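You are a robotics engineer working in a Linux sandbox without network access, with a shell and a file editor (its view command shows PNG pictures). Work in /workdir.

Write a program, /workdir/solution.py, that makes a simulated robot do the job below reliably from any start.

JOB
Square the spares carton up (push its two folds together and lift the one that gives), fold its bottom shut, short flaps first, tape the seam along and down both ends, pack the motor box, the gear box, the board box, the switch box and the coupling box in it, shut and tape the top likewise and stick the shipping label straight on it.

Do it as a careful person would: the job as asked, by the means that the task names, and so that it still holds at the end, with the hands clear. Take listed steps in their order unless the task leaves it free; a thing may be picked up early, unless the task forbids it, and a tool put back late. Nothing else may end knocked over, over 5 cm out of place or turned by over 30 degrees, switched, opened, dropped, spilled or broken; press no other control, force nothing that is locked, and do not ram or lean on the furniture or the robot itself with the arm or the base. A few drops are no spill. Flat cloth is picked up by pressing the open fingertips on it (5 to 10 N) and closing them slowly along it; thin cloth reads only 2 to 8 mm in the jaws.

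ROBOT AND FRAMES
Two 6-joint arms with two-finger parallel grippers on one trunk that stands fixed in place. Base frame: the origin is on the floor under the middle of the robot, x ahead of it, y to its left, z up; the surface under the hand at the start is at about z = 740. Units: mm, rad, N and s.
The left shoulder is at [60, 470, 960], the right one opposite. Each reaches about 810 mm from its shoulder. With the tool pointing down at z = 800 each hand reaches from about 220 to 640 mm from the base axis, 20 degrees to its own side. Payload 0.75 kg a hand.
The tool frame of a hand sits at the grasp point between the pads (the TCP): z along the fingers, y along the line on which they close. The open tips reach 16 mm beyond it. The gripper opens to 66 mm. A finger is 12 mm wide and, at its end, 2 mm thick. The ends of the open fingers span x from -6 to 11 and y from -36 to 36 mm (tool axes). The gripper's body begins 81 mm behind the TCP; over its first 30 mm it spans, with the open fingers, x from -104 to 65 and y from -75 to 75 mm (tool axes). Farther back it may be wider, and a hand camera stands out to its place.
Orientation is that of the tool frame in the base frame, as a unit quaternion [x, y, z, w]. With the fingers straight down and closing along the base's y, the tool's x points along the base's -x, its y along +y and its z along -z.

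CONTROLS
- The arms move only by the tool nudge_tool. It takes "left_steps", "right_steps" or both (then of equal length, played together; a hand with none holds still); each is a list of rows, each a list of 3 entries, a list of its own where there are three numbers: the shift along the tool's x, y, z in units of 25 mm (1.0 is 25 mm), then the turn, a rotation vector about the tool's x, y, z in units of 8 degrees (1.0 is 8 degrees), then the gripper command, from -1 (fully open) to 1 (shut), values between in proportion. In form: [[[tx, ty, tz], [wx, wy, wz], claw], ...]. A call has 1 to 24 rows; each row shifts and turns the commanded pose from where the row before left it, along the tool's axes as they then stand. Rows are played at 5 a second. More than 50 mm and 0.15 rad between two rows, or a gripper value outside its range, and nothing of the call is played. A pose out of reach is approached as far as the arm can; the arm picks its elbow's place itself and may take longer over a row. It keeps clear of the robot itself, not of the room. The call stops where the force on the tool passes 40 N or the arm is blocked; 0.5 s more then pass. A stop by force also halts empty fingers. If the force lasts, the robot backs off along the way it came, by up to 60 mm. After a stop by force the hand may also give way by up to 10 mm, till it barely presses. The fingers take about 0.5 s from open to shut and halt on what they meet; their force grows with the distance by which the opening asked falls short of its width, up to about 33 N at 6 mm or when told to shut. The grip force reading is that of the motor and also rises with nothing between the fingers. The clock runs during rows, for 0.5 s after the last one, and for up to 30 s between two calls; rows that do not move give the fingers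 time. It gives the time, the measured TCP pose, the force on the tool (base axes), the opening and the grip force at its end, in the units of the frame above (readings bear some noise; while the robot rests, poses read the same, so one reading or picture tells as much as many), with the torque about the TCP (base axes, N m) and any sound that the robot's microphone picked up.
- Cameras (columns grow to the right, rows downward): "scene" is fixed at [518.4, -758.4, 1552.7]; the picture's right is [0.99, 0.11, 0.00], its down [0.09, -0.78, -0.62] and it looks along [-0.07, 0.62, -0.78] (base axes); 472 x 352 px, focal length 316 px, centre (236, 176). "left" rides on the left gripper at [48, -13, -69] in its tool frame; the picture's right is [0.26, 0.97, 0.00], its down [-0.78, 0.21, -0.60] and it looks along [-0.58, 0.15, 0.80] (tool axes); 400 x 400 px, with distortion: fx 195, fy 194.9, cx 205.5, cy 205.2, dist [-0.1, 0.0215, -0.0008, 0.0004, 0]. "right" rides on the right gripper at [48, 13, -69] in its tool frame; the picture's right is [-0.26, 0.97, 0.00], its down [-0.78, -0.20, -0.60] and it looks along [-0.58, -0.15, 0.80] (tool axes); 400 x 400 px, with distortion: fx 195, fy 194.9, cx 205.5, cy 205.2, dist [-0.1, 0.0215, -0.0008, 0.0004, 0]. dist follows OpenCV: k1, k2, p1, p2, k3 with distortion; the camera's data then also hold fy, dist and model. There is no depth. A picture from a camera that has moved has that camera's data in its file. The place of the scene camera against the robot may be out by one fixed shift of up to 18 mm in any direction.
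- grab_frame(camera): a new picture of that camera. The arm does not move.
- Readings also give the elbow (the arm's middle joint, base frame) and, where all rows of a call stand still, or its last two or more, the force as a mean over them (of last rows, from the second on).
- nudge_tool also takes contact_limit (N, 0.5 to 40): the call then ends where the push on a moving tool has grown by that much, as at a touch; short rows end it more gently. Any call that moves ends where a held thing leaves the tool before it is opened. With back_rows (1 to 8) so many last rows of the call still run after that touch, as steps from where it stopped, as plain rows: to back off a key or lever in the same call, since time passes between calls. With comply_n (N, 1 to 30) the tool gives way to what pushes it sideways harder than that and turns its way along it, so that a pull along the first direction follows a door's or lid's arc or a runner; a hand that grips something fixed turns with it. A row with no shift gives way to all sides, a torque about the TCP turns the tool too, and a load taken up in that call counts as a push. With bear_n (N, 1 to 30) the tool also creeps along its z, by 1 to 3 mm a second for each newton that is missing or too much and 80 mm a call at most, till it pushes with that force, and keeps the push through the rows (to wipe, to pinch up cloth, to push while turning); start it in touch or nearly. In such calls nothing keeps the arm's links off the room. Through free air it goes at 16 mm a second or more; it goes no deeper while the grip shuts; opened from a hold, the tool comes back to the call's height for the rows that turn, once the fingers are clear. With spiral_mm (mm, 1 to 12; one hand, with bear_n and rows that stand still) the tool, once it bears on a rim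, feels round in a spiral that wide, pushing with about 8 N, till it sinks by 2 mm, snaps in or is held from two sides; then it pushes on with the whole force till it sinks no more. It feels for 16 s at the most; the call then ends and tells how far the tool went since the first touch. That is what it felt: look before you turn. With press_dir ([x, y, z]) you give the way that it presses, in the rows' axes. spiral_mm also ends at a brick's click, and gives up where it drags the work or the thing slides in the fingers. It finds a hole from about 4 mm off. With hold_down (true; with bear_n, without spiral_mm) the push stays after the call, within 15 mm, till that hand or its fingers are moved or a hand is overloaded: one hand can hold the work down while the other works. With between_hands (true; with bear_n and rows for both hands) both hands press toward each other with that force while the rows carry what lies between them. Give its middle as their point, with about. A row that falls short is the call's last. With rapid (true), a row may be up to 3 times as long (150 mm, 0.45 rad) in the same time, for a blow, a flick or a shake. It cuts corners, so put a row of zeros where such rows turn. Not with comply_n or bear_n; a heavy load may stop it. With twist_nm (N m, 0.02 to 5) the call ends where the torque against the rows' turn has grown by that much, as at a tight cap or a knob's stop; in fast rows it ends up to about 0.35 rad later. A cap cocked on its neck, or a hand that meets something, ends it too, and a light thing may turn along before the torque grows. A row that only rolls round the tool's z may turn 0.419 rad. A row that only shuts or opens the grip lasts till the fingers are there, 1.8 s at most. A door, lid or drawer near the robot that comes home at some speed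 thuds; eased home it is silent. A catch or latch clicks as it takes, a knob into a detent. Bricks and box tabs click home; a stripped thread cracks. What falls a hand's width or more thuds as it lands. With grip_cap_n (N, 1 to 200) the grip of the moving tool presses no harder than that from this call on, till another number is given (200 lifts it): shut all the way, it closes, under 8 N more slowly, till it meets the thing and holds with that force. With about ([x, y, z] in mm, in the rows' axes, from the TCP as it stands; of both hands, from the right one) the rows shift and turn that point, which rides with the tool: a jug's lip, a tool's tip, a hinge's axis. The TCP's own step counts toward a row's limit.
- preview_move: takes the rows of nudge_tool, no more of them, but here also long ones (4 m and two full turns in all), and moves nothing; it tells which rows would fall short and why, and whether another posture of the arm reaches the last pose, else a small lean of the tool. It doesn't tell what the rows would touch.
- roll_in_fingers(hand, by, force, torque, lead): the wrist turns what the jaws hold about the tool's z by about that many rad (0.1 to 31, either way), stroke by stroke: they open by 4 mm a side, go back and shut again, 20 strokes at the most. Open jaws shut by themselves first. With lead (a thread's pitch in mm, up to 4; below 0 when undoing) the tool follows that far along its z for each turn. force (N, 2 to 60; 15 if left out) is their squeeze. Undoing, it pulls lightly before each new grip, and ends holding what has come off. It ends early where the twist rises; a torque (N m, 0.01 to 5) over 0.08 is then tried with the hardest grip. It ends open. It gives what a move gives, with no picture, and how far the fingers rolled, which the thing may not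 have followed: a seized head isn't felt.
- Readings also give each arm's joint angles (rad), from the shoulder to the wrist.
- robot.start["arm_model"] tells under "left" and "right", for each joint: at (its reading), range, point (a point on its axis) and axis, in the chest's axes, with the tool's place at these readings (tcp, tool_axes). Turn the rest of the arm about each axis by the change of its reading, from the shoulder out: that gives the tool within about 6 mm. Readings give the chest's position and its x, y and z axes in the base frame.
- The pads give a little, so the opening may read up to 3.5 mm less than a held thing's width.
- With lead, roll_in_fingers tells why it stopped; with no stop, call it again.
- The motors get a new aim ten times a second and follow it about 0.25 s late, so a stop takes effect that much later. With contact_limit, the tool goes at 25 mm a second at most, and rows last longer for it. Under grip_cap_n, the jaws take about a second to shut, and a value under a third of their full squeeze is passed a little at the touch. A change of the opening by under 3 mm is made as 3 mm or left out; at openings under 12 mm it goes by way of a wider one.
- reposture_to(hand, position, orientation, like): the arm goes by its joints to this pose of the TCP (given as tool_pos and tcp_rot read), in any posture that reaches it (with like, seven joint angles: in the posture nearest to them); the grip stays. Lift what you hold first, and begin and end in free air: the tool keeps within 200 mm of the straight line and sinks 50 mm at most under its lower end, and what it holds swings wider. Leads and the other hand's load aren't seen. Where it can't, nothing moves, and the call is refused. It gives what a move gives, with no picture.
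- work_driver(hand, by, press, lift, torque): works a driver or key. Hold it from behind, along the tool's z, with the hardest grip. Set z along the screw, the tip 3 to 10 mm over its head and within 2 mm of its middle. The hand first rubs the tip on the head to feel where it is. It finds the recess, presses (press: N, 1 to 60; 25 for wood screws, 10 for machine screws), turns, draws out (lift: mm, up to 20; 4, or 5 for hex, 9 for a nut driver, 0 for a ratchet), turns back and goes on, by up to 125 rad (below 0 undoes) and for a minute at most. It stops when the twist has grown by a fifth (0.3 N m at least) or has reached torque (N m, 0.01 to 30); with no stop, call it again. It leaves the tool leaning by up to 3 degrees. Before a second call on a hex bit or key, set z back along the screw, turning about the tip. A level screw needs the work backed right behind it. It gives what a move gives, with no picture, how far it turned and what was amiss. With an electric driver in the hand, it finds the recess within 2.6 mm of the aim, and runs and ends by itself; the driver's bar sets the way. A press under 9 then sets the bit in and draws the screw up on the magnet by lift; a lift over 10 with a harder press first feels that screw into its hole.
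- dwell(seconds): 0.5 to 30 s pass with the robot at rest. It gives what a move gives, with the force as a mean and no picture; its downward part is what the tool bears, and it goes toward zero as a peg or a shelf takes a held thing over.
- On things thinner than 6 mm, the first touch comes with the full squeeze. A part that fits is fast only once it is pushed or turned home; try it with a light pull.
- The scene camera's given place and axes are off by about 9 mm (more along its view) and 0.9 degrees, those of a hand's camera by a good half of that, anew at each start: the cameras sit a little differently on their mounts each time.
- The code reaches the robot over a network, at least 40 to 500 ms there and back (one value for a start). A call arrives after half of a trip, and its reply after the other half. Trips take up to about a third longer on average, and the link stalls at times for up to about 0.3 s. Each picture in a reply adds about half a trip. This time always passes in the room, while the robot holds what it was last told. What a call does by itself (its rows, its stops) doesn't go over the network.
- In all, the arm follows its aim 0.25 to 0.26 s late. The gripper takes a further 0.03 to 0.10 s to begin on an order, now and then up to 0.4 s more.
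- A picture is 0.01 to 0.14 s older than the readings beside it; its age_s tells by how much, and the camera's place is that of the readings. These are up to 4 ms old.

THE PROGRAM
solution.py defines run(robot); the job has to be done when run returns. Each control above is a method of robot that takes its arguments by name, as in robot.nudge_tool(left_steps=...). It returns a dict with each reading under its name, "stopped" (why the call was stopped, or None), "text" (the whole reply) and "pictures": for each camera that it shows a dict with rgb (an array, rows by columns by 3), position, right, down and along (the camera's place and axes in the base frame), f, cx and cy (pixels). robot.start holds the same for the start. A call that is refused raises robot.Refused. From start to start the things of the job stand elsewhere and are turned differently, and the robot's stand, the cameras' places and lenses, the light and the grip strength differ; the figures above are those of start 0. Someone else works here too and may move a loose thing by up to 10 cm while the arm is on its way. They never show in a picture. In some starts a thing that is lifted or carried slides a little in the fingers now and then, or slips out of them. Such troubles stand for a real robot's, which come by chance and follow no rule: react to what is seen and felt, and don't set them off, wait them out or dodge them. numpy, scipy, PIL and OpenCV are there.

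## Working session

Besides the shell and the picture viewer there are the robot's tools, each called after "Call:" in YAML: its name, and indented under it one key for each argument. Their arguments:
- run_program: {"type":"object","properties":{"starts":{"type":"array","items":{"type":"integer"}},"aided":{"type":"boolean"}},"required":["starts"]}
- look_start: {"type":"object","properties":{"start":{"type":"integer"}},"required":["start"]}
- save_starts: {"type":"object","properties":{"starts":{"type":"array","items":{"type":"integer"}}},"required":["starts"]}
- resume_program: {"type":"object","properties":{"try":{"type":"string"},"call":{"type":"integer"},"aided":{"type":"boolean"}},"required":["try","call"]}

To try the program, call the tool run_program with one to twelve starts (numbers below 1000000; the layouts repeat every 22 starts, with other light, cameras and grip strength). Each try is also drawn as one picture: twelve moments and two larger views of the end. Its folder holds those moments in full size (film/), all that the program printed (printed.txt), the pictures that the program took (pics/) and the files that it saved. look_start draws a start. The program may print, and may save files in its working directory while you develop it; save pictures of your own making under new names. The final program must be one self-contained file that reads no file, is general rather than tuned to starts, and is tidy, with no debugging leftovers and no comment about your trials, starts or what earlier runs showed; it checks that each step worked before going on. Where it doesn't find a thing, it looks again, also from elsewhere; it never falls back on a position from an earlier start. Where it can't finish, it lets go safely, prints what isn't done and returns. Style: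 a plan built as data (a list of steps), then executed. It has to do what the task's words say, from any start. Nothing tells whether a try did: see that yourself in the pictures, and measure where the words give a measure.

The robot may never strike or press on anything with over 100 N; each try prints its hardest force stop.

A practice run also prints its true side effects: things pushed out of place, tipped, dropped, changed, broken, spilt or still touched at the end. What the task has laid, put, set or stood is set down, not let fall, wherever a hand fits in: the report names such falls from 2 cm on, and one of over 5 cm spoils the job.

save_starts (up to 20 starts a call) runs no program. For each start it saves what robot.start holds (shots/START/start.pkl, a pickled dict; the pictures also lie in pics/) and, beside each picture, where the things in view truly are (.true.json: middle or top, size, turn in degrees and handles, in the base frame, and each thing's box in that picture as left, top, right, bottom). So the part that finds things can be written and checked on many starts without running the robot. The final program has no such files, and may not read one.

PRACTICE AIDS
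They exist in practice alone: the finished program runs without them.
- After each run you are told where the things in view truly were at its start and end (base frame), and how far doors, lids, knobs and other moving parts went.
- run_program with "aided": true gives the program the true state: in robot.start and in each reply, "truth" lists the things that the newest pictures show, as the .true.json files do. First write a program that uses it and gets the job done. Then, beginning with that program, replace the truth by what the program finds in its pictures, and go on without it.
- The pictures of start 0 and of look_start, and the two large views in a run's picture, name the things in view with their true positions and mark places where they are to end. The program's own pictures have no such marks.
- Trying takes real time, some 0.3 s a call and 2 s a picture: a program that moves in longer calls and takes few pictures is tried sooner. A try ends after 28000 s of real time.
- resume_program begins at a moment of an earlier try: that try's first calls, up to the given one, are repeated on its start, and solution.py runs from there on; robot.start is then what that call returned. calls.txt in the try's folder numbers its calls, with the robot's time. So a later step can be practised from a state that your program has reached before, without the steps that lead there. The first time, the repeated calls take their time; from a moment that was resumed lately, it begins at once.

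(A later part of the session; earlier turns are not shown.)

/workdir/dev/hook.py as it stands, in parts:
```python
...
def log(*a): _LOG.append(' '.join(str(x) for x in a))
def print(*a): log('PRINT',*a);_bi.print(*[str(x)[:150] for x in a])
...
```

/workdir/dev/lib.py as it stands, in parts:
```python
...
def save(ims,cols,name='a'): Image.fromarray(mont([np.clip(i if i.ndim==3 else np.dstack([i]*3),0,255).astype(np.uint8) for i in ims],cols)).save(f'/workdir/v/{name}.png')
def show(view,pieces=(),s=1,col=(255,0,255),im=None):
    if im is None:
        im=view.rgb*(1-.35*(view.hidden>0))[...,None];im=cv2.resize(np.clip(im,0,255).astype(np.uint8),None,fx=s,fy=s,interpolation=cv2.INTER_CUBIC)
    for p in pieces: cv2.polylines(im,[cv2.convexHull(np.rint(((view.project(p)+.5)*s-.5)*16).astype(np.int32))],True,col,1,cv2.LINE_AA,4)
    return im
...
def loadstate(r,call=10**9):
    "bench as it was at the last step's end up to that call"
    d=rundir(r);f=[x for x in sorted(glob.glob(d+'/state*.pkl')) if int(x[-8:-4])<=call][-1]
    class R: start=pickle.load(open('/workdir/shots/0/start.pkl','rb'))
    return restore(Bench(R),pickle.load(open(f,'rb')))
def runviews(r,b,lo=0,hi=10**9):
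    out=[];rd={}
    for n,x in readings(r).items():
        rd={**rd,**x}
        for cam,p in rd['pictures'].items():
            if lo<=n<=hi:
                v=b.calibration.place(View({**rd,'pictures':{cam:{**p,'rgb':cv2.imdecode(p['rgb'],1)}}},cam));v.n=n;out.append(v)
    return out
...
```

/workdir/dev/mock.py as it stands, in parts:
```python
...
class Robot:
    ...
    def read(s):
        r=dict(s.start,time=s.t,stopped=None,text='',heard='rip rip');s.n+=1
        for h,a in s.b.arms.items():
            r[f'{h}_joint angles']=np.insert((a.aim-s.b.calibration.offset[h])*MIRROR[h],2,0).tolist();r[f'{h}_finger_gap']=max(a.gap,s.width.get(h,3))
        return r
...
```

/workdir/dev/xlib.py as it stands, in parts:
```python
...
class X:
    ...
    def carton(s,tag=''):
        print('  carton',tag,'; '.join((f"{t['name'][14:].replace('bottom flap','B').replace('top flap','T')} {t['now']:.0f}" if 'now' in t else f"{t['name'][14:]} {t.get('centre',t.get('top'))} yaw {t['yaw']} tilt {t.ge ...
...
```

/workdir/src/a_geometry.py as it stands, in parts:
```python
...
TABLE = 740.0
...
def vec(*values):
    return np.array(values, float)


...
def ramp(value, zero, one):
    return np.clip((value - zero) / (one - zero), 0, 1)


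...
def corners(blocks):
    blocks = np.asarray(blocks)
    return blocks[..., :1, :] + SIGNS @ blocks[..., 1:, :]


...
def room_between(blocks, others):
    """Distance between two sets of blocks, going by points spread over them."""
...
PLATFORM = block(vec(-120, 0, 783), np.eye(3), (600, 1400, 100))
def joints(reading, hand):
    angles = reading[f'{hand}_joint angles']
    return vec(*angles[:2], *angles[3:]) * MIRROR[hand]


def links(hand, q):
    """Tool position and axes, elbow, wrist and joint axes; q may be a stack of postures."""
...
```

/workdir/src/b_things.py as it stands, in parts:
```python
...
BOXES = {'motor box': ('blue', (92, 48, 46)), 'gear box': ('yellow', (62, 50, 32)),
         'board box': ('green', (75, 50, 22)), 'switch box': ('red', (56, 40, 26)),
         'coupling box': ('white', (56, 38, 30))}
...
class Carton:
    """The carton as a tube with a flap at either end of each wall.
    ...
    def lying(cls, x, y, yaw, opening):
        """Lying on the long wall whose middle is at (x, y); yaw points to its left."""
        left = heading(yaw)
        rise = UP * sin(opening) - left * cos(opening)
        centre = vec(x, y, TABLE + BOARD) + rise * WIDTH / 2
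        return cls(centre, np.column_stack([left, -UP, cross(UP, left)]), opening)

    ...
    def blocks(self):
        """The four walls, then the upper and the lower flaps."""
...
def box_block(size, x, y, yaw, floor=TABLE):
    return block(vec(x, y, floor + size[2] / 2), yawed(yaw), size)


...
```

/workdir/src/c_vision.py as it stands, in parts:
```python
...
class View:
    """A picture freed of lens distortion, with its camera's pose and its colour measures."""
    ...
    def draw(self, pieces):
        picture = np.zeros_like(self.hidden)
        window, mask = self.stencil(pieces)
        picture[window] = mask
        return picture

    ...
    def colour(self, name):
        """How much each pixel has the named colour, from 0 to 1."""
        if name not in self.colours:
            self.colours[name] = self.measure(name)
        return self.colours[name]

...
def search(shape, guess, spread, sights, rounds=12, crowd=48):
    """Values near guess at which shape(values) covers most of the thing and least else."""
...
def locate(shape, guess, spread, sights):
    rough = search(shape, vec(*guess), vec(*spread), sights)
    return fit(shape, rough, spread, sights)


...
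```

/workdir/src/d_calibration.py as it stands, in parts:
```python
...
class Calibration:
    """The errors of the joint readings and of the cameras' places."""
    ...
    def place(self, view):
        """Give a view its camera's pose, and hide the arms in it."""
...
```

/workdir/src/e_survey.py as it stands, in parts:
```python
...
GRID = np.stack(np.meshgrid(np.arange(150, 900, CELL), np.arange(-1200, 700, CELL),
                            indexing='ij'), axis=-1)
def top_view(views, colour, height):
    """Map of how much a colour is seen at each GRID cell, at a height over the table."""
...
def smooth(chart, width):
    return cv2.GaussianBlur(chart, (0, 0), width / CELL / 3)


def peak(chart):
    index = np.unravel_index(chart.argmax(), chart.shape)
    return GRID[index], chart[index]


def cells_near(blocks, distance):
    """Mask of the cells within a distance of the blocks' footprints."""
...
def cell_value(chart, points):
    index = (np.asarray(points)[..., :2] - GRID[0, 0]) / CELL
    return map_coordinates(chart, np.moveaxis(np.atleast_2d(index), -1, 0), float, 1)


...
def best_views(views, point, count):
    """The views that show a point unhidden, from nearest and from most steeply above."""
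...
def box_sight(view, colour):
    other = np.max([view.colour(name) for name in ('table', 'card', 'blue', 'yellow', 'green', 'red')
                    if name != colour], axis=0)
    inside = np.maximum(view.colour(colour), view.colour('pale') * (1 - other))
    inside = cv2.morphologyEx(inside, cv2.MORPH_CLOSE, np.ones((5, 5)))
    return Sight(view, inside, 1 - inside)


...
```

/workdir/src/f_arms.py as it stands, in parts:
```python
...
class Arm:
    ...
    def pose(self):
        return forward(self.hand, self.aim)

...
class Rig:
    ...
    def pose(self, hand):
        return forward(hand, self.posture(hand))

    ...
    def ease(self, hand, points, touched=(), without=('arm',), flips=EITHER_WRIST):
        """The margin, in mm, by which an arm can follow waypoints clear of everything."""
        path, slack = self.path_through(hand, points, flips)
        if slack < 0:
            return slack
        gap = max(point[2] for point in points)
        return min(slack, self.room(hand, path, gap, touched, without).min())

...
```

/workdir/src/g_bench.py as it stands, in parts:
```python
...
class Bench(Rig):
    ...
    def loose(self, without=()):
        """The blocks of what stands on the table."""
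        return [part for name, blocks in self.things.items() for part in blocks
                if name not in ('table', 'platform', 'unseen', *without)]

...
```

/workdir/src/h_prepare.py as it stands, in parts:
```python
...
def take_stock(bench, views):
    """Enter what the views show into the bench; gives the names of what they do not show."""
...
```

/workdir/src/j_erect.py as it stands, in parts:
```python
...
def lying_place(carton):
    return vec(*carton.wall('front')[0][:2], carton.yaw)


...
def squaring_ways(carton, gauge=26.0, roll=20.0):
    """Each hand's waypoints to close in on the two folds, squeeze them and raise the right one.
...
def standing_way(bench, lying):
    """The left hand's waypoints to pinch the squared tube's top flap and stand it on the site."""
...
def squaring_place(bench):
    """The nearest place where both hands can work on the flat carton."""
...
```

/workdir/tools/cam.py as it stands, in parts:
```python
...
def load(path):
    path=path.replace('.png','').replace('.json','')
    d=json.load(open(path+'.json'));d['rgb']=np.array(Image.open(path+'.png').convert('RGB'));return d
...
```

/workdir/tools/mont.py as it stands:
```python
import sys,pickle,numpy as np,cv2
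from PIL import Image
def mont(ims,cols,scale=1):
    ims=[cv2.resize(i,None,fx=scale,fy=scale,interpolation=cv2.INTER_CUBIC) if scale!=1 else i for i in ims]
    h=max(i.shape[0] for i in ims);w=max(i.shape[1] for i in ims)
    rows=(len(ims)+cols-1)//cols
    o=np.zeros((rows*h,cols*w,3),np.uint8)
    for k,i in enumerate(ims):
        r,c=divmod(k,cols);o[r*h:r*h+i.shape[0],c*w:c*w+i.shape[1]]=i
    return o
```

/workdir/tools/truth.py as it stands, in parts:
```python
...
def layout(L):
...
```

View /workdir/v/a.png

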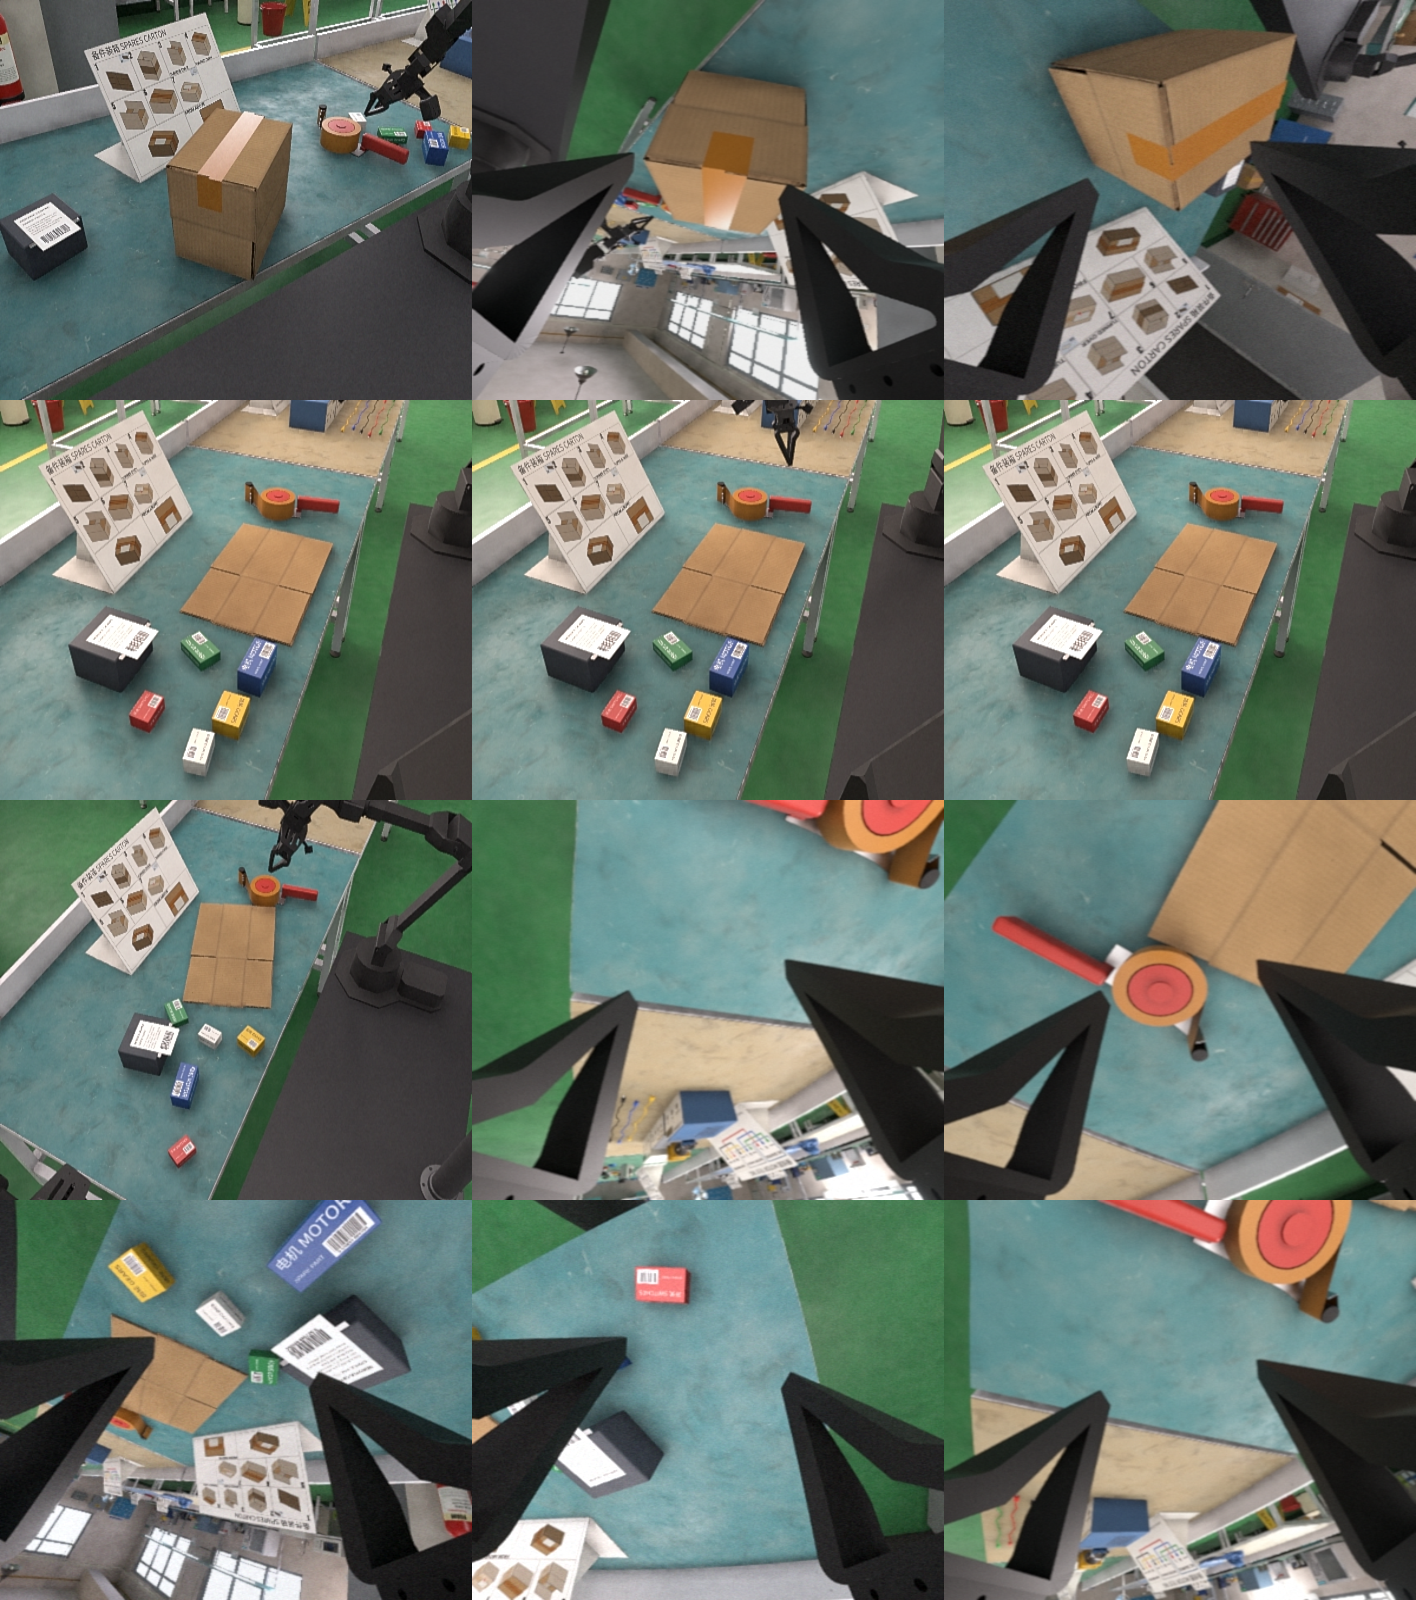

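```bash
cd /workdir; cat src/c_vision.py; cat > /tmp/t5.py <<'E'
exec(open('/workdir/dev/lib.py').read())
b=loadstate('109_start34',33);V=runviews('109_start34',b,34,53)
print(take_stock(b,V),{k:v[0][0].round() for k,v in b.things.items() if v})
name='board box';colour,size=BOXES[name];height=size[2]
allowed=(b.depth>0)&~cells_near(b.loose([name]),3)
chart=top_view(V,colour,height*.8);c0=chart
chart=smooth(chart*allowed,40)-.7*smooth(chart,150);print(peak(chart),cell_value(chart,[(559,-172)]),cell_value(c0,[(559,-172)]))
chart*=ramp(smooth(top_view(V,'table',height/2),25),.7,.1);chart*=ramp(smooth(top_view(V,'table',0),200),0,.35);print(peak(chart),cell_value(chart,[(559,-172)]))
near=best_views(V,vec(559,-172,TABLE+height),2);print([v.n for v in near])
m=locate(lambda v:[corners(box_block(size,*v))],vec(559,-172,0,TABLE),(9,9,60,2),[box_sight(v,colour) for v in near]);print(m.values,m.agreeing,m.total)
b=loadstate('109_start30',67)
for v in runviews('109_start30',b,0,67):
    if v.camera=='scene':
        mask=(top_view([v],'card',10)>.5)&(GRID[...,0]<720);n,lab,st,ce=cv2.connectedComponentsWithStats(mask.astype(np.uint8))
        print(v.n,[(int(s[4]*25),GRID[lab==i].mean(0).round()) for i,s in enumerate(st) if i and s[4]>200])
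E
python /tmp/t5.py
```

```text
# ------------------------------------------------------------------ vision

class View:
    """A picture freed of lens distortion, with its camera's pose and its colour measures."""

    def __init__(self, reply, camera, shrink=1):
        picture, self.camera = reply['pictures'][camera], camera
        self.joints = {hand: joints(reply, hand) for hand in HANDS}
        self.gaps = {hand: reply[f'{hand}_finger_gap'] for hand in HANDS}
        rgb = picture['rgb'].astype(np.float32)
        self.focal, self.middle = picture['f'], vec(picture['cx'], picture['cy']) - 0.5
        self.hidden = np.zeros(rgb.shape[:2], np.uint8)
        if picture.get('dist') is not None:
            lens = np.array([[self.focal, 0, self.middle[0]], [0, picture['fy'], self.middle[1]],
                             [0, 0, 1]])
            half = 240 // shrink
            self.focal, self.middle = self.focal / shrink, vec(half, half)
            ideal = np.array([[self.focal, 0, half], [0, self.focal, half], [0, 0, 1.0]])
            maps = cv2.initUndistortRectifyMap(lens, vec(*picture['dist']), None, ideal,
                                               (2 * half, 2 * half), cv2.CV_32FC1)
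            rgb = cv2.remap(cv2.blur(rgb, (2 * shrink - 1,) * 2), *maps, cv2.INTER_LINEAR)
            self.hidden = cv2.remap(self.hidden, *maps, cv2.INTER_LINEAR, borderValue=255)
        axes = np.column_stack([picture['right'], picture['down'], picture['along']])
        self.pose = vec(*picture['position']), Rotation.from_matrix(axes).as_matrix()
        self.rgb, self.border, self.colours = rgb, self.hidden.copy(), {}
        red, green, blue = np.moveaxis(cv2.GaussianBlur(rgb, (0, 0), 0.6) + 6, 2, 0)
        self.red, self.blue, self.light = np.log(red / green), np.log(blue / green), green

    def project(self, points):
        local = (points - self.pose[0]) @ self.pose[1]
        pixels = self.middle + self.focal * local[..., :2] / np.maximum(local[..., 2:], 1)
        return np.clip(pixels, -5000, 5000)

    def sample(self, image, pixels, outside=0.0):
        return map_coordinates(image, [pixels[..., 1], pixels[..., 0]], float, 1, cval=outside)

    def stencil(self, pieces):
        """The window that convex pieces, given by their corners, show in, and their mask in it."""
        pixels = self.project(np.vstack(pieces))
        size = self.hidden.shape[::-1]
        low = np.clip(pixels.min(0), 0, np.subtract(size, 1)).astype(int)
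        high = np.clip(pixels.max(0) + 2, low + 1, size).astype(int)
        mask = np.zeros((high - low)[::-1], np.uint8)
        pixels, first = np.rint((pixels - low) * 16).astype(np.int32), 0
        for piece in pieces:
            cv2.fillConvexPoly(mask, cv2.convexHull(pixels[first:first + len(piece)]), 1, shift=4)
            first += len(piece)
        return np.s_[low[1]:high[1], low[0]:high[0]], mask

    def draw(self, pieces):
        picture = np.zeros_like(self.hidden)
        window, mask = self.stencil(pieces)
        picture[window] = mask
        return picture

    def hide_balls(self, balls, margin):
        depths = (balls[:, :3] - self.pose[0]) @ self.pose[1][:, 2]
        for pixel, depth, radius in zip(self.project(balls[:, :3]), depths, balls[:, 3] + margin):
            if depth > radius:
                size = radius * np.hypot(self.focal, norm(pixel - self.middle)) / depth
                cv2.circle(self.hidden, (int(pixel[0]), int(pixel[1])), int(size + 1), 255, -1)

    def hide_pieces(self, pieces, margin):
        self.hidden |= 255 * cv2.dilate(self.draw(pieces), np.ones((2 * margin + 1,) * 2))

    def colour(self, name):
        """How much each pixel has the named colour, from 0 to 1."""
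        if name not in self.colours:
            self.colours[name] = self.measure(name)
        return self.colours[name]

    def measure(self, name):
        red, blue = self.red, self.blue
        if name == 'brown':
            return ramp(red - blue, 0.14, 0.3) * ramp(red, -0.02, 0.08) * ramp(blue, -0.04, -0.14)
        if name == 'card':
            return self.colour('brown') * ramp(red - blue, 1.0, 0.85)
        if name == 'tape':
            return ramp(red - blue, 0.75, 0.9) * ramp(red, 0.2, 0.3) * ramp(blue, -0.3, -0.4)
        if name == 'yellow':
            return ramp(blue, -0.15, -0.3) * ramp(red, -0.12, -0.04) * ramp(red + blue / 3, 0.07, 0)
        if name == 'red':
            return ramp(red, 0.16, 0.32) * ramp(red + 2 * blue, -0.05, 0.1)
        teal = (red < -0.18) & (np.abs(blue - 0.02) < 0.14) & (self.hidden == 0)
        tint, level = (np.median(blue[teal]), np.median(self.light[teal])) if teal.any() else (0, 150)
        if name == 'table':
            return ramp(red, -0.08, -0.17) * ramp(np.abs(blue - tint), 0.15, 0.08)
        if name == 'clutter':
            return 1 - self.colour('table')
        if name == 'blue':
            return ramp(blue - tint, 0.08, 0.17) * ramp(blue - red, 0.2, 0.35)
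        if name == 'green':
            return ramp(blue - tint, -0.07, -0.15) * ramp(red, -0.1, -0.2)
        if name == 'dark':
            return ramp(self.light / level, 0.75, 0.55) * ramp(np.hypot(red, blue), 0.35, 0.25)
        plain = ramp(np.hypot(red, blue), 0.22, 0.12)
        if name == 'pale':
            return plain * ramp(self.light / level, 0.4, 0.55)
        return plain * ramp(self.light / level, 0.85, 1.1)


@dataclass
class Sight:
    """A view with the evidence, pixel by pixel, for a thing and for its surroundings."""
    view: View
    inside: np.ndarray
    outside: np.ndarray

    @classmethod
    def of(cls, view, colour):
        inside = view.colour(colour)
        return cls(view, inside, 1 - inside)

    def __post_init__(self):
        self.evidence = ((self.inside - self.outside) * (self.view.hidden == 0)).astype(np.float32)

    def cover(self, pieces):
        """Pixels of the thing that the pieces cover, less those of its surroundings."""
        window, mask = self.view.stencil(pieces)
        return float((self.evidence[window] * mask).sum())

    def outline(self, pieces):
        """Points on the silhouette, as weights of the pieces' corners, and their normals."""
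        view, first, weights, normals = self.view, 0, [], []
        pixels = view.project(np.vstack(pieces))
        for piece in pieces:
            flat = pixels[first:first + len(piece)].astype(np.float32)
            hull = cv2.convexHull(flat, returnPoints=False)[:, 0] + first
            first += len(piece)
            for i, j in zip(hull, np.roll(hull, -1)):
                edge = pixels[j] - pixels[i]
                count = int(min(norm(edge) / 3 + 0.5, 150))
                if count:
                    rows = np.zeros((count, len(pixels)))
                    rows[:, j] = (np.arange(count) + 0.5) / count
                    rows[:, i] = 1 - rows[:, j]
                    weights.append(rows)
                    normals.append(np.tile(unit([edge[1], -edge[0]]), (count, 1)))
        if not weights:
            return np.zeros((0, len(pixels))), np.zeros((0, 2))
        weights, normals = np.vstack(weights), np.vstack(normals)
        points = weights @ pixels
        free = view.sample(view.draw(pieces), points + 2 * normals, 1) < 0.1
        for step in (-3, 3):
            free &= view.sample(view.hidden, points + step * normals, 1) == 0
        return weights[free], normals[free]

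    def trace(self, pieces, reach):
        """Outline points with the picture's edge within reach pixels, and the count of all."""
        view = self.view
        weights, normals = self.outline(pieces)
        points = weights @ view.project(np.vstack(pieces))
        steps = np.arange(-reach - 3, reach + 3.1, 0.5)
        lines = points[:, None] + steps[:, None] * normals[:, None]
        seen = view.sample(view.hidden, lines, 1) == 0
        inside, outside = (uniform_filter1d(view.sample(image, lines) * seen, 5)
                           for image in (self.inside, self.outside))
        merit = np.minimum(inside[:, 2:-10], outside[:, 10:-2])
        merit = np.minimum(merit, 0.8) + 0.2 * (inside[:, 4:-8] + outside[:, 8:-4])
        best = (merit - 0.3 * np.abs(steps[6:-6]) / reach).argmax(1)
        found = merit[np.arange(len(best)), best] > 0.7
        points = (points + steps[6 + best][:, None] * normals)[found]
        weights, normals, total = weights[found], normals[found], len(found)
        lines = points[:, None] + np.arange(-3, 3.1, 0.5)[:, None] * normals[:, None]
        colours = np.stack([view.sample(view.rgb[..., c], lines) for c in range(3)], -1)
        colours -= 0.85 * colours.mean(-1, keepdims=True)
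        inner, outer = colours[:, :2].mean(1), colours[:, -2:].mean(1)
        contrast = (inner - outer) / (((inner - outer) ** 2).sum(1, keepdims=True) + 1)
        share = np.einsum('nsc,nc->ns', colours[:, 2:-2] - outer[:, None], contrast)
        offsets = np.clip(share, 0, 1).sum(1) * 0.5 - 2.25
        return weights, normals, (points * normals).sum(1) + offsets, total


@dataclass
class Match:
    """Fitted values, with their information matrix and the outline points that agree."""
    values: np.ndarray
    information: np.ndarray
    agreeing: int
    total: int

    def good(self, share, count):
        return self.agreeing >= max(count, share * self.total)


def search(shape, guess, spread, sights, rounds=12, crowd=48):
    """Values near guess at which shape(values) covers most of the thing and least else."""
    random = np.random.default_rng(0)
    mean, scatter = np.zeros(len(guess)), np.eye(len(guess))
    for _ in range(rounds):
        tries = random.multivariate_normal(mean, scatter, crowd)
        shapes = [shape(guess + z * spread) for z in tries]
        merit = [sum(sight.cover(pieces) for sight in sights) - 2 * z @ z
                 for pieces, z in zip(shapes, tries)]
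        best = tries[np.argsort(merit)[-crowd // 6:]]
        scatter = 0.3 * scatter + 0.7 * (best - mean).T @ (best - mean) / len(best)
        mean = best.mean(0)
    return guess + mean * spread


def fit(shape, guess, spread, sights, reaches=(8, 4, 3, 2)):
    """Move the silhouette of shape(values) onto the edges in the pictures."""
    guess, spread = vec(*guess), vec(*spread)
    z = np.zeros(len(guess))
    for reach in reaches:
        traces = [sight.trace(shape(guess + z * spread), reach) for sight in sights]

        def errors(at):
            points = np.vstack(shape(guess + at * spread))
            return np.concatenate([(weights @ sight.view.project(points) * normals).sum(1) - aims
                                   for sight, (weights, normals, aims, _) in zip(sights, traces)])

        for scale in (reach, reach / 2, reach / 4, reach / 5):
            error = errors(z)
            slope = np.column_stack([(errors(z + dz) - error) * 1e3
                                     for dz in np.eye(len(z)) / 1e3])
            trusted = slope.T / (1 + (error / scale) ** 2)
            z = z - np.linalg.solve(trusted @ slope + np.eye(len(z)), trusted @ error + z)
    return Match(guess + z * spread, trusted @ slope / np.outer(spread, spread),
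                 int((np.abs(errors(z)) < 1.2).sum()), sum(trace[3] for trace in traces))


def locate(shape, guess, spread, sights):
    rough = search(shape, vec(*guess), vec(*spread), sights)
    return fit(shape, rough, spread, sights)


def locate_in_any(shape, guess, spread, sights, share, count):
    """Values that fit all the sights or, where these disagree, one of them; else None."""
    for some in [sights] + [[sight] for sight in sights]:
        match = locate(shape, guess, spread, some)
        if match.good(share + 0.1 * (some is not sights), count):
            return match.values
    return None
['board box'] {'table': array([ 700., -200.,  690.]), 'platform': array([-120.,    0.,  783.]), 'unseen': array([ 600., -200.,  780.]), 'carton': array([ 472., -342.,  749.]), 'leaflet': array([ 825., -460.,  875.]), 'gun': array([ 395., -777.,  769.]), 'feeder': array([568., -37., 778.]), 'motor box': array([425.,  13., 763.]), 'gear box': array([ 321., -180.,  756.]), 'switch box': array([356., 152., 753.]), 'coupling box': array([ 434., -144.,  755.])}
(array([ 550., -160.]), np.float64(0.7553015455912104)) [0.7] [1.]
(array([ 550., -160.]), np.float64(0.7553015455912104)) [0.7]
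[41, 51]
[546.8 -69.7 -78.8 739.7] 22 105
5 []
8 []
36 [(21225, array([  658., -1017.]))]
37 [(21250, array([  658., -1016.]))]
39 [(74875, array([  524., -1038.]))]
42 [(28125, array([  411., -1084.])), (20000, array([ 658., -987.]))]
67 [(5375, array([  700., -1022.]))]
```

```bash
cd /workdir; ls shots | wc -l; cat tools/truth.py; cat > /tmp/t6.py <<'E'
exec(open('/workdir/dev/lib.py').read())
from truth import layout
np.set_printoptions(precision=2,suppress=True)
rows=[]
for st in sorted(map(int,os.listdir('shots'))):
    s=pickle.load(open(f'shots/{st}/start.pkl','rb'));cal=Calibration(s);c=layout(st%22)['spares carton']
    C=Carton.lying(*c['centre'][:2],c['yaw']+180,2)
    for cam in s['pictures']:
        v=cal.place(View(s,cam));m=cv2.erode(v.draw(list(corners(C.blocks()))),np.ones((21,21)))>0;m&=(v.hidden==0)&(v.red>0.0)&(v.blue<-.05)
        teal=(v.red<-.18)&(np.abs(v.blue-.02)<.14)&(v.hidden==0)
        if m.sum()>200 and teal.sum()>500: rows.append((st,cam,np.median(v.red[m]),np.median(v.blue[m]),np.median(v.light[m]),np.median(v.red[teal]),np.median(v.blue[teal]),np.median(v.light[teal]),v.colour('card')[m].mean()))
for cam in ('scene','left','right'):
    A=np.array([r[2:] for r in rows if r[1]==cam]);d=A[:,0]-A[:,1];print(cam,len(A),'r-b',np.percentile(d,[0,5,50,95,100]),'card',np.percentile(A[:,-1],[0,5,50]))
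    print('  pct',np.percentile(A,[0,50,100],axis=0).T.tolist().__repr__()[:0],[np.percentile(A[:,k],[0,50,100]) for k in range(6)])
for r in sorted(rows,key=lambda r:r[-1])[:8]: print(r[:2],np.array(r[2:]))
E
python /tmp/t6.py
```

```text
80
import json,os,numpy as np
def layout(L):
    T={}
    for i in range(L%22,200,22):
        if not os.path.exists(f'/workdir/shots/{i}'):continue
        for c in ['scene','right','left']:
            for t in json.load(open(f'/workdir/shots/{i}/pics/000_{c}.true.json'))['things']: T[t['name']]=t
    if 'spares carton' not in T:
        t=T['spares carton inside'];a=np.radians(t['yaw']);c=np.array(t['top'][:2])+44*np.array([-np.sin(a),np.cos(a)])
        T['spares carton']=dict(centre=[round(c[0]),round(c[1]),742],yaw=t['yaw'],size=[240,101,4])
    return T
scene 80 r-b [0.38 0.41 0.54 0.63 0.64] card [1. 1. 1.]
  pct  [array([0.15, 0.23, 0.28]), array([-0.38, -0.31, -0.22]), array([111.09, 141.93, 185.58]), array([-0.39, -0.3 , -0.23]), array([-0.06,  0.01,  0.08]), array([103.84, 133.59, 184.69])]
left 43 r-b [0.34 0.38 0.51 0.62 0.68] card [0.86 0.93 1.  ]
  pct  [array([0.13, 0.22, 0.28]), array([-0.4 , -0.29, -0.21]), array([129.53, 158.43, 216.67]), array([-0.39, -0.3 , -0.23]), array([-0.09,  0.02,  0.08]), array([121.31, 144.6 , 192.95])]
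right 80 r-b [0.25 0.43 0.54 0.63 0.65] card [0.38 0.99 1.  ]
  pct  [array([0.04, 0.23, 0.3 ]), array([-0.37, -0.31, -0.18]), array([100.28, 142.62, 182.17]), array([-0.48, -0.3 , -0.23]), array([-0.06,  0.01,  0.14]), array([101.33, 130.8 , 176.54])]
(61, 'right') [  0.04  -0.21 166.47  -0.48   0.1  157.99   0.38]
(24, 'left') [  0.22  -0.31 147.18  -0.31   0.   144.6    0.86]
(67, 'left') [  0.17  -0.23 163.77  -0.34   0.06 150.84   0.93]
(56, 'left') [  0.17  -0.24 129.53  -0.34   0.04 133.28   0.93]
(74, 'left') [  0.23  -0.37 195.02  -0.23  -0.08 172.62   0.96]
(66, 'left') [  0.17  -0.25 180.53  -0.37   0.05 142.09   0.98]
(28, 'right') [  0.12  -0.18 123.18  -0.42   0.14 115.99   0.98]
(59, 'left') [  0.23  -0.31 151.84  -0.3    0.   140.27   0.98]
```

```bash
cd /workdir; cat > /tmp/t7.py <<'E'
exec(open('/workdir/dev/lib.py').read())
b=loadstate('109_start30',67);V=[v for v in runviews('109_start30',b,0,67) if v.camera=='scene']
print(V[0].pose[0],V[0].joints,links('left',V[0].joints['left'])[:4:2])
save([show(v) for v in V[:3]],3)
for s in range(22): print(s,vec(*pickle.load(open(f'shots/{s}/start.pkl','rb'))['pictures']['scene']['position']).round(),end='; ')
E
python /tmp/t7.py
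```

```text
[ 187.3  619.3 1364.4] {'left': array([ 1. , -0.4,  1.9, -0. ,  1.2,  0. ]), 'right': array([ 0.1, -0.4,  1.9,  0. ,  1.2,  0. ])} (array([ 243.5,  726.5, 1115.7]), array([  16.5,  409. , 1256.6]))
0 [ 518. -758. 1553.]; 1 [ 390. -757. 1463.]; 2 [ 260. -895. 1435.]; 3 [ 299. -874. 1438.]; 4 [ -61.  652. 1700.]; 5 [ 401.  411. 1551.]; 6 [ 155. -787. 1545.]; 7 [-125.  590. 1750.]; 8 [  23.  652. 1704.]; 9 [ 275. -719. 1521.]; 10 [-137.  694. 2057.]; 11 [  32.  292. 1598.]; 12 [   4. -848. 1536.]; 13 [ -221. -1178.  2047.]; 14 [ 293.  587. 1387.]; 15 [ -18.  319. 1572.]; 16 [ 517. -885. 1861.]; 17 [ 431. -973. 1520.]; 18 [ 252.  782. 1678.]; 19 [ 371. -911. 1454.]; 20 [  246. -1118.  1707.]; 21 [ 293. -902. 1531.]; 
```

View /workdir/v/a.png

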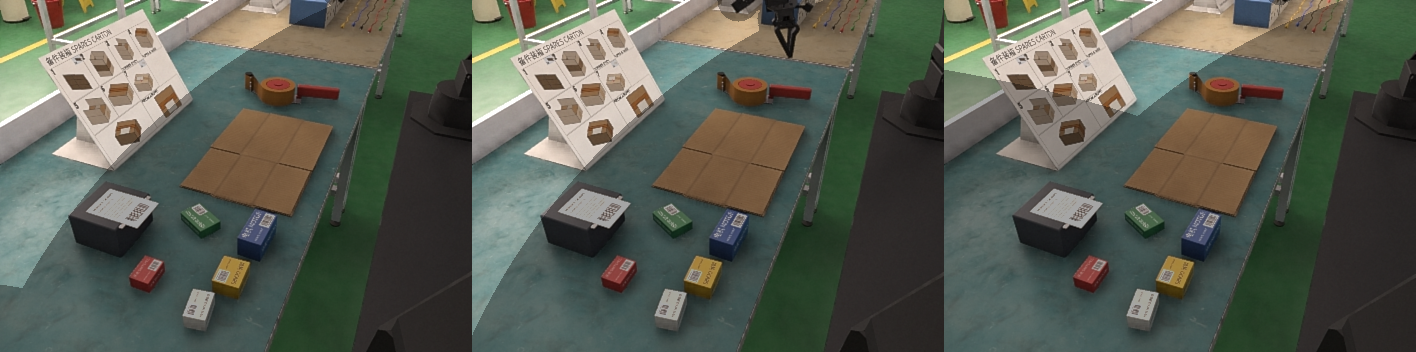

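```bash
cd /workdir; awk '/== square the carton/{p=1} /== spread/{p=0} p' runs/109_start38/log.txt | grep -E "see|PRINT|site" | sed 's/front \[[^]]*\]//; s/; back.*//' | cut -c1-150 | awk 'NR%2==0 || /PRINT/' | head -50; cat > /tmp/t8.py <<'E'
exec(open('/workdir/dev/lib.py').read())
import re
L=open('runs/109_start38/log.txt').read();n=int(re.search(r'== square the carton.*call (\d+)',L)[1])
b=loadstate('109_start38',n);print(b.site,lying_place(b.carton),squaring_place(b))
Image.fromarray(np.ascontiguousarray(chart(b,Carton.lying(*squaring_place(b),2).blocks(),3))).save('v/a.png')
def parts(c):
    blocks=c.blocks();out=[cell_value(b.depth,corners(blocks[:4]).reshape(-1,3)).min()+10,room_between(blocks,b.loose(['carton'])+[PLATFORM])]
    out+=[b.ease(h,w,(),('arm','carton','table')) for h,w in squaring_ways(c).items()]
    way,room=standing_way(b,Carton.lying(*lying_place(c),90));return vec(*out,room,b.ease('left',way,(),('arm','carton')))
g=squaring_place(b)
for d in ((0,0,0),(10,0,0),(-10,0,0),(0,10,0),(0,-10,0),(0,0,4),(0,0,-4)): print(d,parts(Carton.lying(*(g+d),2)))
E
python /tmp/t8.py
```

```text
  #221 see [ 508.4 -169.4   90.9    2. ] -> [ 508.5 -169.1   90.9    0.4]  | truth  [503, -168, 742] y-89.0 t0
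  #225 see [ 508.7 -167.6   90.5    2.3] -> [ 508.7 -167.8   90.5   -3.4]  | truth  [503, -166, 742] y-90.0 t0
  #229 see [ 509.7 -165.7   89.8    2. ] -> [ 509.6 -166.1   89.8   -3.7]  | truth  [504, -164, 742] y-90.0 t0
  #233 see [ 506.4 -169.9   91.4    2. ] -> [ 506.5 -169.7   91.5   -3.4]  | truth  [501, -168, 742] y-89.0 t0
  #237 see [ 507.1 -167.8   90.8    2. ] -> [ 507.1 -167.8   90.8   -1. ]  | truth  [501, -166, 742] y-89.0 t0
  #241 see [ 507.5 -166.2   90.3    2. ] -> [ 507.4 -166.2   90.3   -3.6]  | truth  [502, -165, 742] y-90.0 t0
  #245 see [ 507.9 -164.5   89.6    2. ] -> [ 507.8 -164.9   89.6   -1. ]  | truth  [502, -163, 742] y-91.0 t0
PRINT trouble in "square the carton and stand it up": the flat carton does not slide to where it can be squared
  #251 see [ 505.1 -168.8   91.1    2. ] -> [ 505.3 -168.2   91.1    2. ]  | truth  [499, -167, 742] y-89.0 t0
  #255 see [ 506.1 -166.4   90.2    2.1] -> [ 506.1 -166.6   90.2   -2. ]  | truth  [500, -165, 742] y-90.0 t0
  #259 see [ 507.3 -164.3   89.3    2.2] -> [ 507.1 -164.9   89.2   -2. ]  | truth  [501, -163, 742] y-91.0 t0
  #263 see [ 504.4 -168.6   90.7    2. ] -> [ 504.4 -168.2   90.7   -0.3]  | truth  [499, -167, 742] y-89.0 t0
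  #267 see [ 505.2 -166.3   90.     2.4] -> [ 505.1 -166.4   90.     1. ]  | truth  [499, -165, 742] y-90.0 t0
  #271 see [ 506.3 -164.    89.1    2. ] -> [ 506.3 -164.4   89.1   -4.1]  | truth  [501, -163, 742] y-91.0 t0
  #275 see [ 503.4 -168.    90.5    2. ] -> [ 503.3 -167.7   90.6   -2.3]  | truth  [497, -166, 742] y-90.0 t0
PRINT trouble in "square the carton and stand it up": the flat carton does not slide to where it can be squared
  #281 see [ 504.1 -166.4   89.9    2. ] -> [ 504.1 -166.1   89.9    1.7]  | truth  [498, -165, 742] y-90.0 t0
  #285 see [ 504.5 -164.3   89.4    2.3] -> [ 504.4 -164.8   89.4   -1.5]  | truth  [499, -163, 742] y-91.0 t0
  #289 see [ 501.5 -168.9   90.9    2. ] -> [ 501.5 -168.5   90.9   -4.1]  | truth  [495, -167, 742] y-89.0 t0
  #293 see [ 502.3 -166.5   90.1    2. ] -> [ 502.4 -166.5   90.1    0.2]  | truth  [496, -165, 742] y-90.0 t0
  #297 see [ 504.3 -162.8   88.8    2. ] -> [ 504.2 -163.1   88.8   -2.2]  | truth  [498, -161, 742] y-91.0 t0
  #301 see [ 501.6 -166.9   90.3    2. ] -> [ 501.7 -166.6   90.3   -0.6]  | truth  [496, -165, 742] y-90.0 t0
  #305 see [ 502.5 -164.5   89.5    2.4] -> [ 502.4 -164.7   89.5    1.4]  | truth  [497, -163, 742] y-91.0 t0
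PRINT trouble in "square the carton and stand it up": the flat carton does not slide to where it can be squared
  #311 see [ 502.8 -164.5   89.2    2. ] -> [ 502.9 -164.5   89.2   -2.3]  | truth  [497, -163, 742] y-91.0 t0
  #317 see [ 499.  -168.4   91.4    2. ] -> [ 499.  -168.4   91.4   -1.2]  | truth  [493, -167, 742] y-89.0 t0
   cpu 35 site [ 477.9 -190.4  127.3]
[ 477.9 -190.4  127.3] [ 508.8 -169.6   90.9] [ 480. -160.   89.]
(0, 0, 0) [74.4 25.8 14.6 20.2 99.  19.6]
(10, 0, 0) [84.4 23.9  7.5 20.2 93.5 14.8]
(-10, 0, 0) [ 64.4  27.7  21.   20.2 104.7  24.4]
(0, 10, 0) [74.4 35.6 20.1 21.3 93.  16.2]
(0, -10, 0) [ 74.4  16.    8.5  20.2 105.1  23. ]
(0, 0, 4) [ 73.3  31.8  25.8  20.2 103.3  28.7]
(0, 0, -4) [ 54.4  21.4   0.1  20.6  95.  -11.9]
```

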